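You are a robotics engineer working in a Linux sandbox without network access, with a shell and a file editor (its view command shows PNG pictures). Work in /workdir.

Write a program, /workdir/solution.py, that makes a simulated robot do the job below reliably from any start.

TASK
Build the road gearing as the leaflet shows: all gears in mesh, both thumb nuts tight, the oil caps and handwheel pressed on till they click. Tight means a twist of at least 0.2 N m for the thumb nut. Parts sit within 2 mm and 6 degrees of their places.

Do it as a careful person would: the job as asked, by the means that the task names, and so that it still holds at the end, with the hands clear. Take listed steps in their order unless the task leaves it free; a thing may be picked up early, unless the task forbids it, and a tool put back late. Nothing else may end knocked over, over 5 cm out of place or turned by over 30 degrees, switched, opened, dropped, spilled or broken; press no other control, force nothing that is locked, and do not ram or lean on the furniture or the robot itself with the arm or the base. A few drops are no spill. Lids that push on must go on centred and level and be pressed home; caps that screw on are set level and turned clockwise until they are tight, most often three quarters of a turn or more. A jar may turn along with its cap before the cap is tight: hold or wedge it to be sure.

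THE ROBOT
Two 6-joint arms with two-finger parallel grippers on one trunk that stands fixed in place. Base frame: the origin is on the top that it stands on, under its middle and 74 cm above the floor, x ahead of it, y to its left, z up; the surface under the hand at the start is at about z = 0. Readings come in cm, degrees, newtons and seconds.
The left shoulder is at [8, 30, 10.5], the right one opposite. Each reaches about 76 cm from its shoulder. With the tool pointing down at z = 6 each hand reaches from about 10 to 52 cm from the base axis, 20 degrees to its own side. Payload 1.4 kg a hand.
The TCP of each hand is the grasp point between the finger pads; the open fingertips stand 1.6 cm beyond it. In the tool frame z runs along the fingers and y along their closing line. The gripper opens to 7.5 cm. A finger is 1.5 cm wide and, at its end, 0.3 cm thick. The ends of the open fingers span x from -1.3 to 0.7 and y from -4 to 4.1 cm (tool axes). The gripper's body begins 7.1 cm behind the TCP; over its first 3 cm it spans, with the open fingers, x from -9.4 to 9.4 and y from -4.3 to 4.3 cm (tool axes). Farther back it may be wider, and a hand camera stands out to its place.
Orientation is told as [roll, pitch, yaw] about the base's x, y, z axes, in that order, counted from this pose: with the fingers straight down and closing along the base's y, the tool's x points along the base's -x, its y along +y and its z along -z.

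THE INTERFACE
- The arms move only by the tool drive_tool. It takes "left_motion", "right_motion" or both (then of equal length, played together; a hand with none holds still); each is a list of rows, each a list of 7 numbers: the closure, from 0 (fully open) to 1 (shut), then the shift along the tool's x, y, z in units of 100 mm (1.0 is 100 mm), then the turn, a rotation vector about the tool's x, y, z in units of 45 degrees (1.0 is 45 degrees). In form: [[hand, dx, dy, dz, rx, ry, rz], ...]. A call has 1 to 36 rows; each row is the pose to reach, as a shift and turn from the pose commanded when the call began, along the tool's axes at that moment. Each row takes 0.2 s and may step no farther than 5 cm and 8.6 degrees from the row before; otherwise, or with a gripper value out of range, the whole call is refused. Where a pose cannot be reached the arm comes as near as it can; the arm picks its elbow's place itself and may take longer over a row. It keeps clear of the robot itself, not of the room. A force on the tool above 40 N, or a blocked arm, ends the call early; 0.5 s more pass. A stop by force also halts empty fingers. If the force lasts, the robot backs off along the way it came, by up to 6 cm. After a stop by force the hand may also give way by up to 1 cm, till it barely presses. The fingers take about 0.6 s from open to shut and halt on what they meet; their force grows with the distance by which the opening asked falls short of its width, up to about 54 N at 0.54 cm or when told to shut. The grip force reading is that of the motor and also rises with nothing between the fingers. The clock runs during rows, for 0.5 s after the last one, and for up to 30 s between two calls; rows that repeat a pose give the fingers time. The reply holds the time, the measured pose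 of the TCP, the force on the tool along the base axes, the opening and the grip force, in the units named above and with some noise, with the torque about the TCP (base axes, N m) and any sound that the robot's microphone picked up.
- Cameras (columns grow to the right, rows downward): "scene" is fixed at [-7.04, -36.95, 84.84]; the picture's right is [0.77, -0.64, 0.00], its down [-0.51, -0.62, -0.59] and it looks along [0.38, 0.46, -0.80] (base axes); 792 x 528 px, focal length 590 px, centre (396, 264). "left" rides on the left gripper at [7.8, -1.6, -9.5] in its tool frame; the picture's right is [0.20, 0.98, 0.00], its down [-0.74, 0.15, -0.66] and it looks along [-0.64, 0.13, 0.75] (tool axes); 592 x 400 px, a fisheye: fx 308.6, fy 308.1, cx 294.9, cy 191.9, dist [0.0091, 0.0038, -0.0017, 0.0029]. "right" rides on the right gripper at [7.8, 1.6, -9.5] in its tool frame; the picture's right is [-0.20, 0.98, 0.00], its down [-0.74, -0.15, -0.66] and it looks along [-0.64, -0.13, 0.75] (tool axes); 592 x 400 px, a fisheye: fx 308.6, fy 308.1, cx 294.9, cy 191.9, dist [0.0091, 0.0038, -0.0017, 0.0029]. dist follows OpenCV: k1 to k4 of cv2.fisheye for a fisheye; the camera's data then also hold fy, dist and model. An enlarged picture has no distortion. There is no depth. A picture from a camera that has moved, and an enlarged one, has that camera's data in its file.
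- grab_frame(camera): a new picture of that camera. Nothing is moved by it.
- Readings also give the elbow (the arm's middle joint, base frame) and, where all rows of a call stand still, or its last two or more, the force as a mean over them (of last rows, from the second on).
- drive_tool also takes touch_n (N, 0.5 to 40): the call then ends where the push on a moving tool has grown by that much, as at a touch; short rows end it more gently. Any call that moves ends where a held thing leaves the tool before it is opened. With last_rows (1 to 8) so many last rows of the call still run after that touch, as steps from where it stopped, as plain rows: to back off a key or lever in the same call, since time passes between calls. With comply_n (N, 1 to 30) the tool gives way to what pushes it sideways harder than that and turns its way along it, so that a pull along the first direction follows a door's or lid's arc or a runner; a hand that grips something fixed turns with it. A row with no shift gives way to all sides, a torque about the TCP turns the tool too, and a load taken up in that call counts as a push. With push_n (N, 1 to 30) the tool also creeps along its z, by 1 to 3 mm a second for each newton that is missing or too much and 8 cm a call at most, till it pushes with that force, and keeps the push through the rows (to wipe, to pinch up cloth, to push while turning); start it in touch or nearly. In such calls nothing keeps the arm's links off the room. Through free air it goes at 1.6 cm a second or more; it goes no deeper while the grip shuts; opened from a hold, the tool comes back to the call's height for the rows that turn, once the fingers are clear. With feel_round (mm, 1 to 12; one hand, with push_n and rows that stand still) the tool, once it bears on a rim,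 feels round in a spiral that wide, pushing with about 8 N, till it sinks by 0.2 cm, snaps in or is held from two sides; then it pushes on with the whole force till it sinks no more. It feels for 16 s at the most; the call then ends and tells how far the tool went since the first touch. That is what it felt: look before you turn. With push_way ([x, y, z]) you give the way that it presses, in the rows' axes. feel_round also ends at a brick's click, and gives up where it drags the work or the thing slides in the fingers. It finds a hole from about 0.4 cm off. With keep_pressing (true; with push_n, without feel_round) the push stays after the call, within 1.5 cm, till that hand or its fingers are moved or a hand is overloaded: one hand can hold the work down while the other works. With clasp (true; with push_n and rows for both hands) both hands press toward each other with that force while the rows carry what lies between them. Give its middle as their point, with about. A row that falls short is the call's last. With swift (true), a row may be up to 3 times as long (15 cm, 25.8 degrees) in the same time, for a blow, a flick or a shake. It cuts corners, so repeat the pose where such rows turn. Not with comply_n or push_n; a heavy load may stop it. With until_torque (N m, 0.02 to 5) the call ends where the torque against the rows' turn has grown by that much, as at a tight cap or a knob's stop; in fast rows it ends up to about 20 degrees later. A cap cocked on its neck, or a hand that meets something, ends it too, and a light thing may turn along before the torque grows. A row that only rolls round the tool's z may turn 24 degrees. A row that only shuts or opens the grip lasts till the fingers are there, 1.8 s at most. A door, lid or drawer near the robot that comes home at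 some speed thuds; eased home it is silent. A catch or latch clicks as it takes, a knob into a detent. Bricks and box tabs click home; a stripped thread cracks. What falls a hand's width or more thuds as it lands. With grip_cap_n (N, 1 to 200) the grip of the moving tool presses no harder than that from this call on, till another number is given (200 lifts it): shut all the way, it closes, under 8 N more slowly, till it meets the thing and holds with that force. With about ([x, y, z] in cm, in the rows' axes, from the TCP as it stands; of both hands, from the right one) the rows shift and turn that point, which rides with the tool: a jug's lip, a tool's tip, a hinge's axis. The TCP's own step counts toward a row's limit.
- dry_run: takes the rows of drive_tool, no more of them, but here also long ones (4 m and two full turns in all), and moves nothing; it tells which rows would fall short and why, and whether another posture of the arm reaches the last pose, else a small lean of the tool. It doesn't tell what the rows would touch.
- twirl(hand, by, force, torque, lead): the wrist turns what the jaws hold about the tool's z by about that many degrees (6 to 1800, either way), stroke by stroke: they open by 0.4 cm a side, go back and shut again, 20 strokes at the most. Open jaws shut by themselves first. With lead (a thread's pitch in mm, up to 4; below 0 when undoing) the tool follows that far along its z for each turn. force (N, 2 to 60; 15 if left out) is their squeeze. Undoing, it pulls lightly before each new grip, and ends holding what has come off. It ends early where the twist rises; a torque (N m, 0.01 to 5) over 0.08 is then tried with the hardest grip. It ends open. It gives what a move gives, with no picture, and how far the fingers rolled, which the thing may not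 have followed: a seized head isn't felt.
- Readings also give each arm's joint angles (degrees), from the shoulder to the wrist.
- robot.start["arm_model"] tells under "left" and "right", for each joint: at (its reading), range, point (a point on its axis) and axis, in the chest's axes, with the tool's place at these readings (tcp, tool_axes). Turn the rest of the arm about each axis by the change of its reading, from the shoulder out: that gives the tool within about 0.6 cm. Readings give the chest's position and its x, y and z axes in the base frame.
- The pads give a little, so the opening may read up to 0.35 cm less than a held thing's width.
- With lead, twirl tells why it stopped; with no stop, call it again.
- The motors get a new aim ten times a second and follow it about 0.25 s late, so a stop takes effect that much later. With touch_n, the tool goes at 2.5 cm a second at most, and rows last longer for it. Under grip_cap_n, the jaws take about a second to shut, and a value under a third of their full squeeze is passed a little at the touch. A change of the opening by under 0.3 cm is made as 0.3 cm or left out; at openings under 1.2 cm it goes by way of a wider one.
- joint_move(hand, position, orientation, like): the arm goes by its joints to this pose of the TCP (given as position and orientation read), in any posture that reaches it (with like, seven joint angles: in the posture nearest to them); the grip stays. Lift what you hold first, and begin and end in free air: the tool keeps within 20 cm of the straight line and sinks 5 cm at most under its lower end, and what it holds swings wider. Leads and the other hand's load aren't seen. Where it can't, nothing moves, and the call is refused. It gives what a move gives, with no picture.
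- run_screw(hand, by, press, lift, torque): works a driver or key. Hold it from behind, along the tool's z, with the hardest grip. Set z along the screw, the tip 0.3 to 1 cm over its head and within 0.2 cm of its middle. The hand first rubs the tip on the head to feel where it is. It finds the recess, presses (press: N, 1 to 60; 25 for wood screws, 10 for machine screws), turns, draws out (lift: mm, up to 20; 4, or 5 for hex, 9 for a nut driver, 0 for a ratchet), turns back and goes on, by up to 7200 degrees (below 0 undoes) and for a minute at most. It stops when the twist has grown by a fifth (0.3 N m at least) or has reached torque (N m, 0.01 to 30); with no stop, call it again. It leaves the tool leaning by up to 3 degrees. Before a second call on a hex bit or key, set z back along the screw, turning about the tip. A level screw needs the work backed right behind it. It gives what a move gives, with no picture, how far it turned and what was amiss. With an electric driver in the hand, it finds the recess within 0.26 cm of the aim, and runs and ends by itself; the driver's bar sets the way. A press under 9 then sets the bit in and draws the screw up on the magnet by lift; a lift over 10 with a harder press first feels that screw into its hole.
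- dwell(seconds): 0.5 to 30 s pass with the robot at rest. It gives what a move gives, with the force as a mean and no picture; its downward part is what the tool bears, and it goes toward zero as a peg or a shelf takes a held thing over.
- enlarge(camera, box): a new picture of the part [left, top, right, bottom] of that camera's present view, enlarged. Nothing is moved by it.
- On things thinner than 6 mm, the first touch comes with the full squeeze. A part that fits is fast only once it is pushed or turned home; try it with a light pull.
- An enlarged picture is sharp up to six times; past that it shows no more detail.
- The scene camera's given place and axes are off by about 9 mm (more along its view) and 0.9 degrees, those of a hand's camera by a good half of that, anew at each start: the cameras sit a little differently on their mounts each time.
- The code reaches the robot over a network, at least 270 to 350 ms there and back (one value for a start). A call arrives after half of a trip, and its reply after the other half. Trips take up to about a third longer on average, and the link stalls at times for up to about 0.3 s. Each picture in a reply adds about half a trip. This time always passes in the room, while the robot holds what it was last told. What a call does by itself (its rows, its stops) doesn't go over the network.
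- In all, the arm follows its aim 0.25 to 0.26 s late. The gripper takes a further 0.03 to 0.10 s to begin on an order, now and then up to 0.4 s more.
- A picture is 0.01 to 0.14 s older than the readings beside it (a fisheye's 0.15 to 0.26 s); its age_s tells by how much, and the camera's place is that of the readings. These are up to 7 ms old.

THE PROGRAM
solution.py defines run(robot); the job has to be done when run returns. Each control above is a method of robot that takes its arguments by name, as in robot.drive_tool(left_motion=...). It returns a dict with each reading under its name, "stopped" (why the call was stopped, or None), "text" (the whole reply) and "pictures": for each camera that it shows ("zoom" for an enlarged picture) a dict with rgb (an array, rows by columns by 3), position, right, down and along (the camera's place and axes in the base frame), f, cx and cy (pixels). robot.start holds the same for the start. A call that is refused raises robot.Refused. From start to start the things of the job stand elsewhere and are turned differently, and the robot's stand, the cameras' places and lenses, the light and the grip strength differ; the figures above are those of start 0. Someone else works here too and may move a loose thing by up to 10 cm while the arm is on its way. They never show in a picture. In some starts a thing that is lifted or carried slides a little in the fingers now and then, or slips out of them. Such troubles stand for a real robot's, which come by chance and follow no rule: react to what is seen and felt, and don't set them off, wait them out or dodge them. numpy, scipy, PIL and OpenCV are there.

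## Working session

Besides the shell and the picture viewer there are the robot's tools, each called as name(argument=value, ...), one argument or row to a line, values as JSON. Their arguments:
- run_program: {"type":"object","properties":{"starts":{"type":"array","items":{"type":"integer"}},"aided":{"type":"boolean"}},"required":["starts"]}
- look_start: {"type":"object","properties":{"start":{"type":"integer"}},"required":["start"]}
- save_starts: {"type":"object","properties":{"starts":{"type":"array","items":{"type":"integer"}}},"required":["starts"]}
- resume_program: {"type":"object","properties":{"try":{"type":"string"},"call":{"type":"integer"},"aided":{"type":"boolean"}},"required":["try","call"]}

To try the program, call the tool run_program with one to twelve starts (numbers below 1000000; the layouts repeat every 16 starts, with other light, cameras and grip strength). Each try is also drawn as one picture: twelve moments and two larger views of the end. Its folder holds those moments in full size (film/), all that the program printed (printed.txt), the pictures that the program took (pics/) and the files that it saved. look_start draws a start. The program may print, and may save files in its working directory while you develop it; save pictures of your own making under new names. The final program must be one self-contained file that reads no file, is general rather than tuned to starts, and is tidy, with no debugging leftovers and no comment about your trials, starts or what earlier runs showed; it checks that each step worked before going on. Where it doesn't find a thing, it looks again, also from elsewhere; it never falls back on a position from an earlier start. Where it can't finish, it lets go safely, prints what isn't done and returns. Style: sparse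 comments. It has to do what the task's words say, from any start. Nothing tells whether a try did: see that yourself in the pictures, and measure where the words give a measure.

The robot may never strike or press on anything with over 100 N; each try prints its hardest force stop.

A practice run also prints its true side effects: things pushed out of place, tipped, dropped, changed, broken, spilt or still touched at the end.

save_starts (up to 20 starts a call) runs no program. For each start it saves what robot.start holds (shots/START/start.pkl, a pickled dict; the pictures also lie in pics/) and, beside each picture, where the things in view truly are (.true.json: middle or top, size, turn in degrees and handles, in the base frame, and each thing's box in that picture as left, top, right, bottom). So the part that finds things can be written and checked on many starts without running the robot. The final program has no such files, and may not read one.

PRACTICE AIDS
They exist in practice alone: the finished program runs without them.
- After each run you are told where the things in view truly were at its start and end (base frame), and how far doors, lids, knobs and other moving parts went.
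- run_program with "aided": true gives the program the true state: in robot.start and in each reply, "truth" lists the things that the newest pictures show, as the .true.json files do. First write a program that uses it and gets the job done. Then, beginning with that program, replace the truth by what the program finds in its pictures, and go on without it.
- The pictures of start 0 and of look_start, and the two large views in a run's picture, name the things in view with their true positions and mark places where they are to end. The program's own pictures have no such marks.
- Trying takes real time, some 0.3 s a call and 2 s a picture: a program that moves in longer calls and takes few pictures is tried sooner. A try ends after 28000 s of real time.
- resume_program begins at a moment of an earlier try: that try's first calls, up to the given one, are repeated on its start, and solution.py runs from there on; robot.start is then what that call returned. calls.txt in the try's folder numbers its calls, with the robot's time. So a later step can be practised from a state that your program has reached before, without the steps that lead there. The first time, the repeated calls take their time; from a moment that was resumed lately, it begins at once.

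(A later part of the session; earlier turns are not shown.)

```bash
cd /workdir && ./show 023_start6 "119 139 140 148 149 150" 3 440; cp v/a.png v/b.png; ./lg 023_start3 15 400 150 | grep -v "found None" | grep -v " bed \| bridge \| sight \|^sweep\|lean" | head -75
```

```text
CHECKPOINT 15 call 725 t 1549.7 real 1376
#263   look [0.54] [-0.16, -0.33, -0.25]
#264   look [0.46] [-0.14, -0.61, -0.13]
#265   look [0.45] [-0.4, -0.63, -0.2]
#266   look [0.02] [0.0, -0.88, -0.05]
TROUBLE the oil cap is not where it was  ['advance:2229', 'inspect:1778', 'recheck:1762']
MOUNT oil cap 3.04 right cost 6.98 from [8.76, -38.81, 0.87] to [0.0, 3.04, 8.73] slant [35.59, 54.0] t 1573.2
#267   look [0.57] [-0.23, -0.16, -0.4]
  descent [0.03, 0.06, 0.05] F [0.1, -0.1, 0.1]
  gap 1.55 of 1.7 force 26.9 [0.9, -0.7, 0.7]
  stopped: stopped in row 6 (right hand): the held thing left the tool; the commanded pose is now the measured one [2.3, 0.3, 0.1]
TROUBLE the oil cap slipped out of the fingers  ['advance:2236', 'fetch:2051', 'lift:977', 'trace:966', 'follow:948', 'play:943', 'drive:927']
RESCUE 0.0 oil cap opening 2.8 width 1.7
RELAY oil cap 3.04 right cost 2.18 from [20.85, -12.13, 0.86] to [-10.19, -5.92, 0.85] slant [13.98, 13.53] t 1592.8
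#268   look [0.49] [0.07, -0.19, -0.35]
  descent [0.11, 0.05, 0.18] F [-1.1, 0.3, 0.5]
  gap 1.58 of 1.7 force 26.5 [-0.6, -1.1, 0.3]
#269   hold 0.54 foot [0.08, 0.0, 0.01] turn [-0.16, -0.36, 0.64]
  stopped: stopped in row 6 (right hand): the force on the tool changed by as much as was asked; the commanded pose now lies on the row's line, as far
  lower [-0.06, -0.1, 0.17] F [-0.3, 0.0, 0.0] M [0.0, 0.0, -0.02]
  stopped: stopped in row 5 (right hand): the force on the tool changed by as much as was asked; the commanded pose now lies on the row's line, as far
  lower [-0.03, -0.19, 0.19] F [-0.5, 0.3, 0.2] M [-0.05, -0.01, 0.04]
#270   look [0.52] [-0.05, 0.12, 0.13]
MOUNT oil cap 3.04 right cost 5.64 from [-10.08, -7.07, 0.85] to [0.0, 3.04, 8.73] slant [35.9, 54.0] t 1631.6
#271   look [0.55] [0.06, 0.17, 0.07]
  descent [-0.01, 0.05, -0.07] F [-0.8, 0.3, 0.5]
  gap 1.55 of 1.7 force 26.9 [0.2, -0.7, 0.8]
#272 #273   hold 0.66 foot [0.03, 0.02, 0.01] turn [0.05, 0.27, 0.07]
#274   at [[-0.07, 0.08, 0.09]]
#275   at [[-0.01, 0.03, 0.01]]
  touch [0.04, -0.01, -0.12] [0.4, 0.0, 0.4]
  peck [0.01, -0.04, -0.61] [-0.4, 0.5, 3.0]
  lower [-0.02, 0.05, -0.01] F [0.4, -0.2, 0.6] M [-0.02, -0.02, -0.01]
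#276   hold 0.68 foot [0.0, 0.0, -0.01] turn [0.04, -0.09, 0.06]
#277 #278   placed [-0.01, -0.01, 0.07] tilt 0.41 0.68
PRESS oil cap left 1.56 t 1679.4
   HEARD snap call 808
#280 #281   placed [-0.02, 0.02, -0.08] tilt 0.14 0.68
CHECKPOINT 16 call 813 t 1713.5 real 1570
RESCUE 0.0 oil cap opening 2.8 width 2.19
RELAY oil cap -2.05 right cost 5.47 from [21.67, -25.05, 0.86] to [-13.19, 3.08, 0.85] slant [11.76, 4.83] t 1713.5
#282   look [0.44] [-0.17, 0.14, -0.48]
  descent [0.08, 0.04, 0.42] F [1.9, -0.1, 2.7]
  gap 1.98 of 2.19 force 31.1 [-0.1, 0.1, 4.2]
  stopped: stopped in row 3 (right hand): the held thing left the tool; the commanded pose is now the measured one [3.3, 0.7, 0.2]
TROUBLE the oil cap slipped out of the fingers  ['advance:2236', 'fetch:2051', 'lift:977', 'trace:966', 'follow:948', 'play:943', 'drive:927']
#283   found short spacer [21.93, -24.77, 1.01] 0.71
  found oil cap [9.24, -40.93, 0.85] 0.87
#294 sweep [21.0, -27.5, 0.0] ['oil cap']
#312 sweep [-21.0, 0.0, 0.0] ['oil cap']
#322 sweep [-10.0, 30.5, 0.0] ['oil cap']
#324 sweep [-26.75, -39.5, 0.0] ['oil cap']
TROUBLE the oil cap is not to be found  ['advance:2227']
#350   look [0.13] [-0.58, 0.05, -0.16]
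TROUBLE the oil cap is not where it was  ['advance:2229', 'inspect:1778', 'recheck:1762']
  found oil cap [8.76, -41.3, 1.1] 0.58
#378 sweep [-26.5, -47.0, 0.0] ['oil cap']
TROUBLE the oil cap is not to be found  ['advance:2227']
MOUNT oil cap -2.05 right cost 1.5 from [8.76, -41.3, 1.1] to [0.0, -2.05, 8.73] slant [11.98, 12.0] t 2072.1
#424   look [0.44] [0.07, 0.08, -0.37]
  descent [0.03, -0.03, 0.02] F [0.2, -0.4, 0.8]
  gap 1.58 of 1.7 force 26.6 [-0.4, 0.0, -0.3]
#425 #426   hold 0.41 foot [-0.21, 0.05, -0.28] turn [0.52, -13.72, 0.18]
TROUBLE the oil cap has shifted too far in the fingers  ['advance:2239', 'insert:2260']
TROUBLE there is no place for the oil cap  ['put_away:2151']
TROUBLE there is no place for the oil cap  ['put_away:2151']
TROUBLE there is no place for the oil cap  ['put_away:2151']
FAILED Traceback (most recent call last):
  File "solution.py", line 2194, in complete
    self.put_away(self.laden())
    ~~~~~~~~~~~~~^^^^^^^^^^^^^^
  File "solution.py", line 2151, in put_away
    raise Trouble(f'there is no place for the {arm.load.kind.name}')
<run_path>.Trouble: there is no place for the oil cap
```

View /workdir/v/b.png

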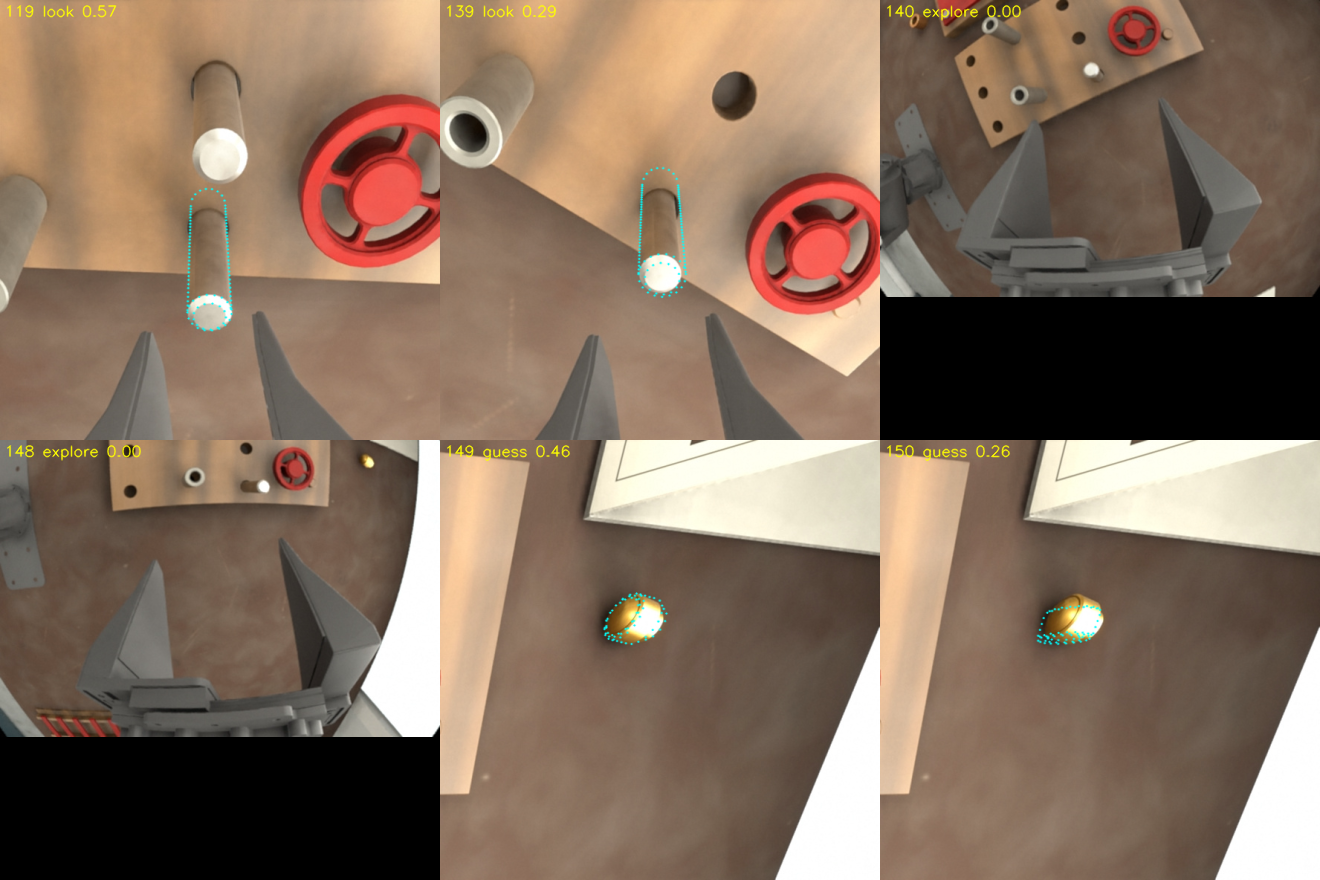

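```bash
cd /workdir; grep -l "slipped\|left the tool" runs/*/log.txt runs/*/printed.txt 2>/dev/null | tr '\n' ' '
```

```text
runs/013_start3/log.txt runs/017_start3/log.txt runs/022_start10/log.txt runs/022_start7/log.txt runs/023_start3/log.txt runs/023_start6/log.txt runs/022_start10/printed.txt 
```

```bash
cd /workdir && ./show 023_start3 "162 194 198 205 266 267 282 350 424 426" 4 380
```

```text
(no output)
```

View /workdir/v/a.png

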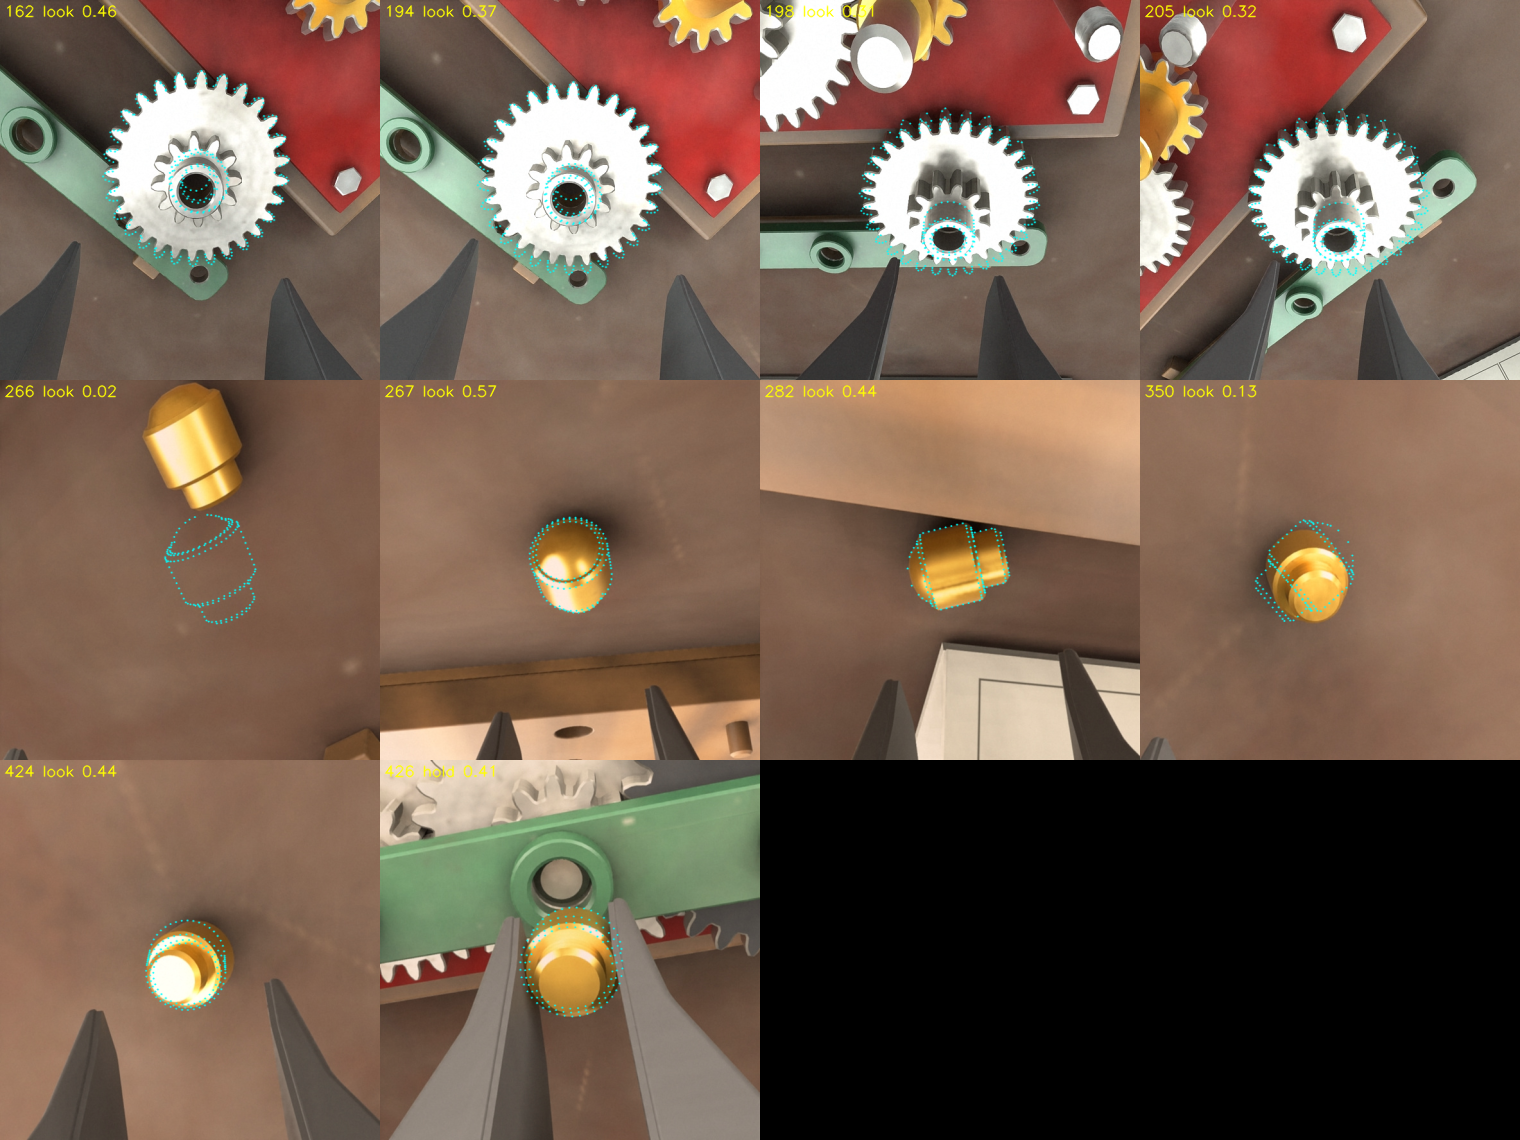

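```bash
cd /workdir
cat src/30_view.py src/45_parts.py
```

```text
# ---------------------------------------------------------------- pictures

class View:
    """A picture with its lens model; T is the camera's pose in the world."""

    def __init__(self, pic, arm=None):
        self.img, self.arm = np.asarray(pic['rgb'], np.float32), arm
        self.h, self.w = self.img.shape[:2]
        u, _, vt = np.linalg.svd(np.array([pic['right'], pic['down'], pic['along']], float).T)
        self.read = self.T = pose(u @ vt, pic['position'])
        self.f = np.array([pic['f'], pic.get('fy', pic['f'])], float)
        self.k = np.array(pic['dist'], float) if pic.get('model') == 'fisheye' else None
        self.c = np.array([pic['cx'], pic['cy']], float) - 0.5
        self.hidden = np.zeros((self.h, self.w), np.uint8)
        self.tensors = {}

    def pixels(self, P):
        if self.k is None:
            return self.c + self.f * P[..., :2] / np.maximum(P[..., 2:], 0.3)
        r = np.maximum(norm(P[..., :2]), 1e-9)
        a = np.arctan2(r, P[..., 2])
        s, k = np.minimum(a * a, 1.7), self.k
        d = a * (1 + s * (k[0] + s * (k[1] + s * (k[2] + s * k[3]))))
        return self.c + self.f * P[..., :2] * (d / r)[..., None]

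    def project(self, X):
        return self.pixels(apply(inv(self.T), X))

    def rays(self, uv):
        q = (np.asarray(uv, float) - self.c) / self.f
        if self.k is None:
            return unit(np.concatenate([q, np.ones_like(q[..., :1])], -1)) @ self.T[:3, :3].T
        d = np.maximum(norm(q), 1e-9)
        a, k = d, self.k
        for _ in range(5):
            s = a * a
            a = d / (1 + s * (k[0] + s * (k[1] + s * (k[2] + s * k[3]))))
        return np.concatenate([q * (np.sin(a) / d)[..., None], np.cos(a)[..., None]], -1) @ self.T[:3, :3].T

    def on_plane(self, uv, z):
        d = self.rays(uv)
        return self.T[:3, 3] + d * ((z - self.T[2, 3]) / np.minimum(d[..., 2:], -1e-3))

    def scale(self, X):
        """Pixels per cm at X."""
        P = apply(inv(self.T), X)
        return self.f[0] / (norm(P) if self.k is not None else max(P[2], 1.0))

    def sample(self, uv, img=None):
        img = self.img if img is None else img
        flat = np.asarray(uv, np.float32).reshape(-1, 2)
        padded = np.concatenate([flat, np.zeros((-len(flat) % 512 + 512, 2), np.float32)]).reshape(-1, 512, 2)
        out = cv2.remap(img, padded, None, cv2.INTER_LINEAR, borderMode=cv2.BORDER_REPLICATE)
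        return out.reshape((-1,) + img.shape[2:])[:len(flat)].reshape(np.shape(uv)[:-1] + img.shape[2:])

    def inside(self, uv, margin=2):
        return np.all((uv > margin) & (uv < np.array([self.w, self.h]) - 1 - margin), -1)

    def shows(self, uv, margin=2):
        return self.inside(uv, margin) & (self.sample(uv, self.hidden) == 0)

    def paint(self, mask, X, grow=0, value=1):
        """Marks the convex hull of the world points X."""
        P = apply(inv(self.T), X)
        P = P[P[:, 2] > 0.5]
        if len(P) > 2:
            hull = cv2.convexHull(np.clip(self.pixels(P), -4000, 4000).round().astype(np.int32))
            cv2.fillConvexPoly(mask, hull, value)
            if grow >= 1:
                cv2.polylines(mask, [hull], True, value, int(2 * grow))

    def cover(self, solid, grow=0):
        """The mask of the pixels that a solid covers."""
        mask = np.zeros((self.h, self.w), np.uint8)
        for X in solid.corners():
            self.paint(mask, X, grow)
        return mask

    def tensor(self, sigma):
        """Colour edge strength and direction as a doubled-angle vector."""
        sigma = 0.7 * 1.4 ** round(np.log(max(sigma, 0.7) / 0.7) / np.log(1.4))
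        if sigma not in self.tensors:
            img = cv2.GaussianBlur(np.sqrt(self.img + 8), (0, 0), sigma)
            gx, gy = (cv2.Sobel(img, cv2.CV_32F, *d, scale=sigma / 8) for d in ((1, 0), (0, 1)))
            t = np.stack([(gx * gx - gy * gy).sum(2), 2 * (gx * gy).sum(2)], 2)
            m = np.sqrt(norm(t))[..., None] + 1e-6
            self.tensors[sigma] = t / (m * (m + EDGE_LEVEL)) * (self.hidden == 0)[..., None]
        return self.tensors[sigma]


EDGE_LEVEL = 0.25


@dataclass
class Contour:
    """Points on a body's edges, their tangents, and (if known) the colour mix that falls across each."""
    X: np.ndarray
    D: np.ndarray
    mix: np.ndarray = None
    check: object = None


def image_normals(view, M, c):
    uv = view.pixels(apply(M, c.X))
    t = unit(view.pixels(apply(M, c.X + 0.01 * c.D)) - uv)
    return uv, np.stack([-t[:, 1], t[:, 0]], 1)


def trace(view, uv, n, reach, mix=None):
    """Offset along n and strength of the best edge near each point."""
    step = 0.5 if reach < 10 else 1.0
    s = np.arange(-np.ceil(reach) - 3, np.ceil(reach) + 3.01, step)
    line, t = uv[:, None] + s[None, :, None] * n[:, None], n[:, None, ::-1] * [1, -1]
    colours = sum(view.sample(line + k * t) for k in (-1.2, 0, 1.2)) / 3
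    slope = gaussian_filter1d(colours, max(0.9, reach / 8) / step, axis=1, order=1) / step
    g = norm(slope) if mix is None else -(slope * mix[:, None]).sum(2)
    peak = np.zeros_like(g, bool)
    peak[:, 1:-1] = (g[:, 1:-1] >= g[:, :-2]) & (g[:, 1:-1] >= g[:, 2:]) & (np.abs(s[1:-1]) <= reach)
    merit = np.where(peak, np.maximum(g, 0) ** (0.6 if mix is None else 1) * np.exp(-0.7 * (s / reach) ** 2), 0)
    i, k = np.clip(merit.argmax(1), 1, len(s) - 2), np.arange(len(g))
    a, b, c = g[k, i - 1], g[k, i], g[k, i + 1]
    sub = np.clip(0.5 * (a - c) / np.minimum(a - 2 * b + c, -1e-9), -1, 1)
    return s[i] + sub * step, np.where(merit[k, i] > 0, b, 0)


@dataclass
class Fit:
    T: np.ndarray
    cov: np.ndarray
    support: float
    count: int
    score: float = 0.0


def refine(view, T, frame, cov, contour, reaches, prior=None, noise=1.0):
    """Moves the body at world pose T till its edges meet the picture's; cov is of a twist in frame."""
    C, F = inv(view.T) @ frame, inv(frame) @ (T if prior is None else prior)
    d, info = untwist(inv(frame) @ T @ inv(F)), np.linalg.inv(cov)
    H, support, count = info, 0.0, 0
    for reach in reaches:
        M = C @ twist(d) @ F
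        c = contour(view.T @ M)
        uv, n = image_normals(view, M, c)
        seen = view.shows(uv, reach / 2 + 2)
        if seen.sum() < 6:
            return Fit(T, cov, 0.0, 0)
        X, uv, n = c.X[seen], uv[seen], n[seen]
        offset, strength = trace(view, uv, n, reach, None if c.mix is None else c.mix[seen])
        found = uv + offset[:, None] * n
        weight = np.clip((strength - 1.0) / (strength + 3.0), 0, 1) * view.shows(found)
        if c.check:
            weight = weight * c.check(view, found, n, seen)
        width = max(0.22 * reach, 0.4)
        for _ in range(4):
            steps = d + np.vstack([np.zeros(6), 1e-4 * np.eye(6)])
            e = ((view.pixels(apply(C @ twist(steps) @ F, X)) - found) * n).sum(-1)
            J, e = (e[1:] - e[0]).T / 1e-4, e[0]
            w = weight / (1 + (e / width) ** 2) ** 1.5 / max(noise, width) ** 2
            H = J.T @ (J * w[:, None]) + info
            d = d - np.linalg.solve(H, J.T @ (w * e) + info @ d)
        good = (weight > 0.2) & (np.abs(e) < max(0.45 * reach, 0.8))
        support, count = good.mean(), good.sum()
    return Fit(frame @ twist(d) @ F, np.linalg.inv(H), support, count)


def edge_scores(view, poses, c, sigma):
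    """How well the contour lies on edges, for each of the similar world poses."""
    M = inv(view.T) @ poses
    _, n = image_normals(view, M[len(M) // 2], c)
    uv = view.pixels(apply(M, c.X))
    doubled = np.stack([n[:, 0] ** 2 - n[:, 1] ** 2, 2 * n[:, 0] * n[:, 1]], 1)
    value = (view.sample(uv, view.tensor(sigma)) * doubled).sum(-1)
    seen = view.shows(uv)
    return (value * seen).sum(1) / (seen.sum(1) + 0.15 * len(n) + 1)


def scatter(n):
    """Evenly spread points in the cube from -1 to 1 of seven dimensions, the middle one at the centre."""
    k = np.arange(n)[:, None] - n // 2
    return (0.5 + k * [0.8191725, 0.6710436, 0.4142136, 0.7320508, 0.2360680, 0.5497005, 0.6457513]) % 1 * 2 - 1


def search(view, T, frame, c, span, count=500, roll=0.0, keep=4):
    """The pose where the contour fits best, within twists of up to span in frame and a roll about its own z."""
    F, size = inv(frame) @ T, view.scale(frame[:3, 3])
    lever = np.sqrt((norm(apply(F, c.X)) ** 2).mean())
    gain = size * np.array([1, 1, 1, lever, lever, lever, norm(c.X[:, :2]).mean()])
    seeds, span = np.zeros((1, 7)), np.append(span, roll)
    for _ in range(4):
        widths = np.sort(2 * span * gain)[::-1]
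        step = max((widths[:n].prod() / (count / len(seeds))) ** (1 / n) for n in (1, 2, 3, 4))
        d = (seeds[:, None] + scatter(count // len(seeds)) * span).reshape(-1, 7)
        poses = frame @ twist(d[:, :6]) @ F @ pose(spin(EZ, d[:, 6]))
        scores = edge_scores(view, poses, c, max(0.45 * step, 1.0))
        best, span, seeds = poses[scores.argmax()], np.minimum(span, 1.1 * step / gain), []
        if step < max(2.5, 0.05 * size):
            break
        for _ in range(keep):
            seeds.append(d[scores.argmax()])
            scores = np.where((np.abs(d - seeds[-1]) <= span + 1e-9).all(1), -9, scores)
        seeds = np.array(seeds)
    return best


# ---------------------------------------------------------------- shapes of the parts

MODULE = 0.25
TOOTH = np.array([[-0.31, 0.215], [0.0, 0.185], [0.13, 0.14], [0.25, 0.075]])


def turned_edges(outline, eye, step, plain=()):
    """Creases and outlines, as seen from eye, of a section (radius, height) turned about z."""
    a, b = outline, np.roll(outline, -1, 0)
    normal = unit((b - a)[:, ::-1] * [1, -1])
    far, side, X, D = max(norm(eye[:2]), 1e-6), heading(eye), [np.zeros((0, 3))], [np.zeros((0, 3))]
    for k, (r, z) in enumerate(outline):
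        if r > 0 and r not in plain:
            t = around(int(np.clip(2 * np.pi * r / step, 10, 44)))
            both = normal[[k - 1, k]]
            facing = both[:, :1] * (far * np.cos(t - side) - r) + both[:, 1:] * (eye[2] - z) > 0
            sharp, convex = both[0] @ both[1] < 0.8, both[0, 0] * both[1, 1] > both[0, 1] * both[1, 0]
            t = t[facing.all(0) & sharp | (facing[0] != facing[1]) & convex]
            X.append(r * ring(t) + z * EZ)
            D.append(ring(t + np.pi / 2))
        length = norm(b[k] - a[k])
        if normal[k, 0] > 0.2 and length > 0.2 and r not in plain:
            c = (r - normal[k, 1] / normal[k, 0] * (eye[2] - z)) / far
            n = int(length / step) + 1
            along = a[k] + (np.arange(n)[:, None] + 0.5) / n * (b[k] - a[k])
            for t in side + np.arccos(c) * np.array([-1, 1]) if abs(c) < 1 else ():
                X.append(along[:, :1] * ring(t) + along[:, 1:] * EZ)
                D.append(np.tile(unit((b[k, 0] - r) * ring(t) + (b[k, 1] - z) * EZ), (n, 1)))
    return np.concatenate(X), np.concatenate(D)


def tooth_edges(teeth, z):
    pitch, rise = teeth * MODULE / 2, np.array([-0.14, 0.02, 0.16])
    width = [np.interp(rise + d, *TOOTH.T) for d in (0, 0.01)]
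    flank = np.stack([pitch + rise, width[0], z + 0 * rise], 1)
    along = unit(np.stack([0.01 + 0 * rise, width[1] - width[0], 0 * rise], 1))
    X = np.concatenate([flank, flank * [1, -1, 1], [[pitch + MODULE, 0, z]]])
    D = np.concatenate([along, along * [1, -1, 1], [EY]])
    turns = pose(spin(EZ, around(teeth)))
    return apply(turns, X).reshape(-1, 3), apply(turns, D).reshape(-1, 3)


def circle_edges(centre, r, n):
    return centre + r * ring(around(n)), ring(around(n) + np.pi / 2)


class Turned:
    """A part that is round about its z axis, with its foot at z = 0. Wheels are (teeth, low, high)."""
    likely = 0.38

    def __init__(self, name, colours, outline, grips, wheels=(), two_ended=False):
        self.name, self.colours, self.outline, self.grips = name, colours.split(), np.array(outline, float), grips
        self.wheels, self.two_ended = wheels, two_ended
        self.height = self.outline[:, 1].max()
        self.middle = self.height / 2 * EZ
        drums = [(max(a[0], b[0]), a[1], b[1]) for a, b in zip(outline, outline[1:]) if b[1] > a[1] + 0.2]
        drums += [((n + 2) * MODULE / 2, low, high) for n, low, high in wheels]
        self.drums = [(r, low if low > 0.2 else 0, high if high < self.height - 0.2 else self.height) for r, low, high in drums]
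        self.solid = self.matt = Solid(drum(*d) for d in self.drums)
        self.radius = max(d[0] for d in self.drums)
        self.extent = np.hypot(self.radius, self.height / 2)
        self.skin = np.concatenate([np.zeros((1, 3))] + [r * ring(around(int(8 + 4 * r))) + z * EZ for r, low, high in self.drums
                                                         for z in np.linspace(low, high, int((high - low) / 1.2) + 2)])
        section = np.zeros((450, 220), np.uint8)
        whole = self.outline * 50 + [10, 10]
        cv2.fillPoly(section, [np.where(whole[:, :1] > 10, whole, whole * [0, 1]).round().astype(np.int32)], 1)
        self.section = cv2.erode(section, np.ones((5, 5), np.uint8)) > 0

    def width(self, z):
        return 2 * max(r for r, low, high in self.drums if low <= z <= high)

    def contains(self, X):
        r, z = norm(X[..., :2]), X[..., 2]
        inside = self.section[np.clip(z * 50 + 10.5, 0, 449).astype(int), np.clip(r * 50 + 10.5, 0, 219).astype(int)]
        for k, (n, low, high) in enumerate(self.wheels):
            rise = r - n * MODULE / 2
            half = np.interp(rise, *TOOTH.T, right=0) - 0.03 if k == 0 else 9.0 * (rise < MODULE)
            inside |= (z > low + 0.03) & (z < high - 0.03) & (rise > -0.4) & (r * np.abs(wrap(heading(X), 2 * np.pi / n)) < half)
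        return inside

    def edges(self, eye, step):
        parts = [turned_edges(self.outline, eye, step, [round(n * MODULE / 2 - 0.3, 2) for n, _, _ in self.wheels])]
        for n, low, high in self.wheels[:1]:
            near, back = (high - 0.03, low + 0.06) if eye[2] > low else (low + 0.03, high - 0.06)
            X, D = tooth_edges(n, back)
            parts += [tooth_edges(n, near), (X[::2], D[::2])]
        return map(np.concatenate, zip(*parts))


class Bridge:
    """The bearing bridge, with the world's x and y as it is mounted."""
    name, colours, wheels, two_ended = 'bearing bridge', ['green'], (), False
    height, extent, radius, likely = 1.48, 14.0, 1.2, 0.33
    middle, half = np.array([0, -0.115, 0.4]), np.array([1.2, 13.815, 0.4])
    boss = np.array([[1.2, 0.8], [1.05, 0.8], [1.05, 1.48], [0.7, 1.48], [0.62, 1.4], [0.62, 0.8]])
    holes = [(STUD_Y[0], 0.44), (BUSH_Y[0], 0.62), (STUD_Y[1], 0.44)]
    solid = matt = Solid([slab(middle, half, 0.8)] + [drum(1.05, 0.8, 1.48, 0, y) for y in BUSH_Y[1:]])
    skin = np.concatenate([grid([-1.2, 1.2], np.linspace(-13.8, 13.6, 44), [0, 0.8]), grid([-0.8, 0.8], BUSH_Y[1:], [1.48])])

    def contains(self, X):
        off = np.hypot(X[..., 0], np.abs(X[..., 1:2] - BUSH_Y).min(-1))
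        return (self.solid.distance(X, 0.1) < -0.04) & (off > 0.66)

    def edges(self, eye, step):
        t, y = around(24) + np.pi / 24, np.linspace(-12.9, 12.7, int(np.clip(12 / step, 24, 70)))
        rim = np.concatenate([np.sign(ring(t)) * (self.half - 0.8) + 0.8 * ring(t) + self.middle[1] * EY, grid([-1.2, 1.2], y, [0])])
        along = np.concatenate([ring(t + np.pi / 2), np.tile(EY, (2 * len(y), 1))])
        parts = [(rim + z * EZ, along) for z in (0, 0.8)]
        parts += [circle_edges([0, y, 0.8 * (eye[2] > 0.4)], r, 16) for y, r in self.holes]
        for y in BUSH_Y[1:]:
            X, D = turned_edges(self.boss, eye - y * EY, step, [1.2])
            parts.append((X + y * EY, D))
        return map(np.concatenate, zip(*parts))


class Block:
    """The wooden block in which the axles and pillars come."""
    wheels, middle, half = (), np.array([0, 0, 1.0]), np.array([12.5, 6.0, 1.0])
    holes = np.concatenate([grid([-10.5], [-4.2, 0, 4.2], [2]), [[8, 3.5, 2]]])
    axles, pillars = grid([1.5], [-4.2, 0, 4.2], [0.4]), grid([-4.5], [-3.5, 3.5], [2])
    solid = Solid([slab(middle, half), drum(0.5, 2, 2.8, 9.5, -3.5)])
    marks = Solid([drum(0.7, 1.9, 2, x, y) for x, y, _ in holes] + solid.slabs[1:])

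    def contains(self, X):
        return self.solid.distance(X, 0.1) < -0.04

    def edges(self, eye, step):
        long, short = grid(np.linspace(-12, 12, 40), [-6, 6], [2]), grid([-12.5, 12.5], np.linspace(-5.6, 5.6, 20), [2])
        parts = [(long, np.tile(EX, (80, 1))), (short, np.tile(EY, (40, 1)))] + [circle_edges(c, 0.7, 18) for c in self.holes]
        return map(np.concatenate, zip(*parts))


def bored(outside, bore):
    top = outside[-1][1]
    return [(bore + 0.08, 0), *outside, (bore + 0.08, top), (bore, top - 0.08), (bore, 0.08)]


def tube(radius, height, bore):
    return bored([(radius - 0.05, 0), (radius, 0.05), (radius, height - 0.05), (radius - 0.05, height)], bore)


AXLE = Turned('stub axle', 'grey', [(0, 0), (0.44, 0), (0.6, 0.16), (0.6, 6.34), (0.44, 6.5), (0, 6.5)], [5.2, 4.2, 3.25], two_ended=True)
PINION = Turned('pinion shaft', 'yellow grey bright', [(0, 0), (0.44, 0), (0.6, 0.16), (0.6, 1.55), (1.2, 1.55), (1.2, 2.45), (0.9, 2.45), (0.9, 5.5),
                                 (0.6, 5.5), (0.6, 7.98), (0.43, 8.15), (0, 8.15)], [6.7, 4.4], [(12, 1.55, 2.45)])
SHORT = Turned('short spacer', 'yellow bright', tube(1, 1, 0.62), [0.85], two_ended=True)
TALL = Turned('tall spacer', 'yellow bright', tube(1, 2, 0.62), [1.2], two_ended=True)
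DOUBLE = Turned('double gear', 'grey', bored([(3.2, 0), (3.2, 0.9), (1.2, 0.9), (1.2, 2), (1, 2), (1, 3.1), (0.95, 3.15)], 0.62), [2.88],
                [(28, 0, 0.9), (12, 0.9, 2)])
FINAL = Turned('final drive gear', 'grey', bored([(3.2, 0), (3.2, 0.9), (1.1, 0.9), (1.1, 2.1), (1.05, 2.15)], 0.62), [1.8], [(28, 0, 0.9)])
PILLAR = Turned('pillar', 'grey', tube(0.8, 5.2, 0.44), [4.0, 2.6], two_ended=True)
NUT = Turned('thumb nut', 'yellow bright', bored([(0.72, 0), (0.72, 0.55), (1.36, 0.55), (1.36, 1.44)], 0.44), [1.2])
CAP = Turned('oil cap', 'yellow bright', [(0, 0), (0.5, 0), (0.6, 0.1), (0.6, 0.6), (0.75, 0.6), (0.85, 0.69), (0.85, 1.71), (0.76, 1.8),
                                          (0.69, 1.8), (0.56, 1.96), (0.38, 2.09), (0.2, 2.16), (0, 2.19)], [1.25])
WHEEL = Turned('handwheel', 'red', [(0.62, 0), (1, 0), (1, 1), (2.4, 1), (2.4, 1.77), (2.33, 1.84), (1.96, 1.84), (1.89, 1.63),
                             (1, 1.63), (0.9, 1.84), (0, 1.84), (0, 1.5), (0.62, 1.5)], [1.5])
BRIDGE, BLOCK = Bridge(), Block()
PINION.matt = Solid([drum(1.5, 1.55, 2.45), drum(0.9, 2.45, 5.5), drum(0.45, 8.05, 8.15)])
KIT = {PINION: 1, AXLE: 3, SHORT: 1, TALL: 1, DOUBLE: 2, FINAL: 1, PILLAR: 2, BRIDGE: 1, NUT: 2, WHEEL: 1, CAP: 3}
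RIVAL = {SHORT: TALL, TALL: SHORT, DOUBLE: FINAL, FINAL: DOUBLE}


# ---------------------------------------------------------------- finding a part's pose

RAY_STEPS = np.concatenate([[0.06, 0.12], np.arange(0.2, 3, 0.14), np.arange(3, 11, 0.3)])


def outline_of(kind, view, blocked=None):
    """The function that gives a part's visible contour at a pose; blocked tells which world points hide it."""
    def contour(T):
        eye = apply(inv(T), view.T[:3, 3])
        X, D = kind.edges(eye, 9 / np.clip(view.scale(apply(T, kind.middle)), 30, 70))
        keep = view.inside(view.project(apply(T, X)), -0.25 * view.h) & (np.abs((unit(eye - X) * D).sum(1)) < 0.97)
        X, D = X[keep], D[keep]
        rays = X[:, None] + RAY_STEPS[:, None] * unit(eye - X)[:, None]
        keep = ~kind.contains(rays[:, :34]).any(1)
        if blocked and keep.any():
            keep[keep] = ~blocked(apply(T, rays[keep])).any(1)
        return Contour(X[keep], D[keep])
    return contour


def agreement(view, T, c):
    return float(edge_scores(view, T[None], c, 1.3)[0]) if len(c.X) > 5 else 0.0


def tooth_phase(view, T, kind, wheel, blocked):
    """The turn about the part's axis at which a tooth of that wheel points along its x, and how plainly it shows."""
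    n, _, high = wheel
    eye, turns = apply(inv(T), view.T[:3, 3]), np.linspace(-1, 1, 25)[:-1] * np.pi / n
    X, D = tooth_edges(n, high if eye[2] > high else wheel[1])
    rays = X[:, None] + RAY_STEPS[:, None] * unit(eye - X)[:, None]
    keep = ~kind.contains(rays[:, 2:34]).any(1) & ~blocked(apply(T, rays)).any(1)
    if keep.sum() < 10:
        return 0.0, 0.0
    sigma = 0.04 * view.scale(T[:3, 3])
    scores = edge_scores(view, T @ pose(spin(EZ, turns)), Contour(X[keep], D[keep]), sigma)
    return turns[scores.argmax()], scores.max() - np.median(scores)


def locate(view, kind, T, span, doubt, blocked, axes=np.eye(3), effort=700):
    """Fits a part near pose T. Span is how far to search and doubt the prior's spread, as twists about its middle."""
    frame, cov = pose(axes, apply(T, kind.middle)), np.diag(np.square(doubt))
    size, contour = view.scale(frame[:3, 3]), outline_of(kind, view, blocked)
    c = contour(T)
    if len(c.X) < 8:
        return Fit(T, cov, 0.0, 0)
    some = np.argsort(scatter(len(c.X))[:, 0])[:130]
    roll = np.pi / kind.wheels[0][0] if kind.wheels else 0.0
    found = search(view, T, frame, Contour(c.X[some], c.D[some]), span, effort * (3 if roll else 1), roll)
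    if roll:
        T = pose(aligning(found[:3, 2], T[:3, 2]) @ found[:3, :3], T[:3, 3])
        cov = cov + np.pad(np.outer(axes.T @ T[:3, 2], axes.T @ T[:3, 2]), (3, 0))
    reaches = np.maximum(np.array([0.11, 0.07, 0.04]) * size, [3, 2, 1.5])

    def fit_from(start, reaches):
        fit = refine(view, start, frame, cov, contour, reaches, T)
        fit.score = agreement(view, fit.T, contour(fit.T))
        return fit
    fits = [fit_from(found, reaches)]
    # Close by, chamfers show as twin edges, of which the fit may have taken the wrong ones.
    if size > 45 and fits[0].support < 0.75 and not roll:
        fits += [fit_from(T, reaches)] + [fit_from(shifted(fits[0].T, view.T[:3, :3] @ d), reaches[[1, 2, 2]]) for d in 0.1 * ring(around(6))]
    return max(fits, key=lambda fit: fit.score + fit.support)
```

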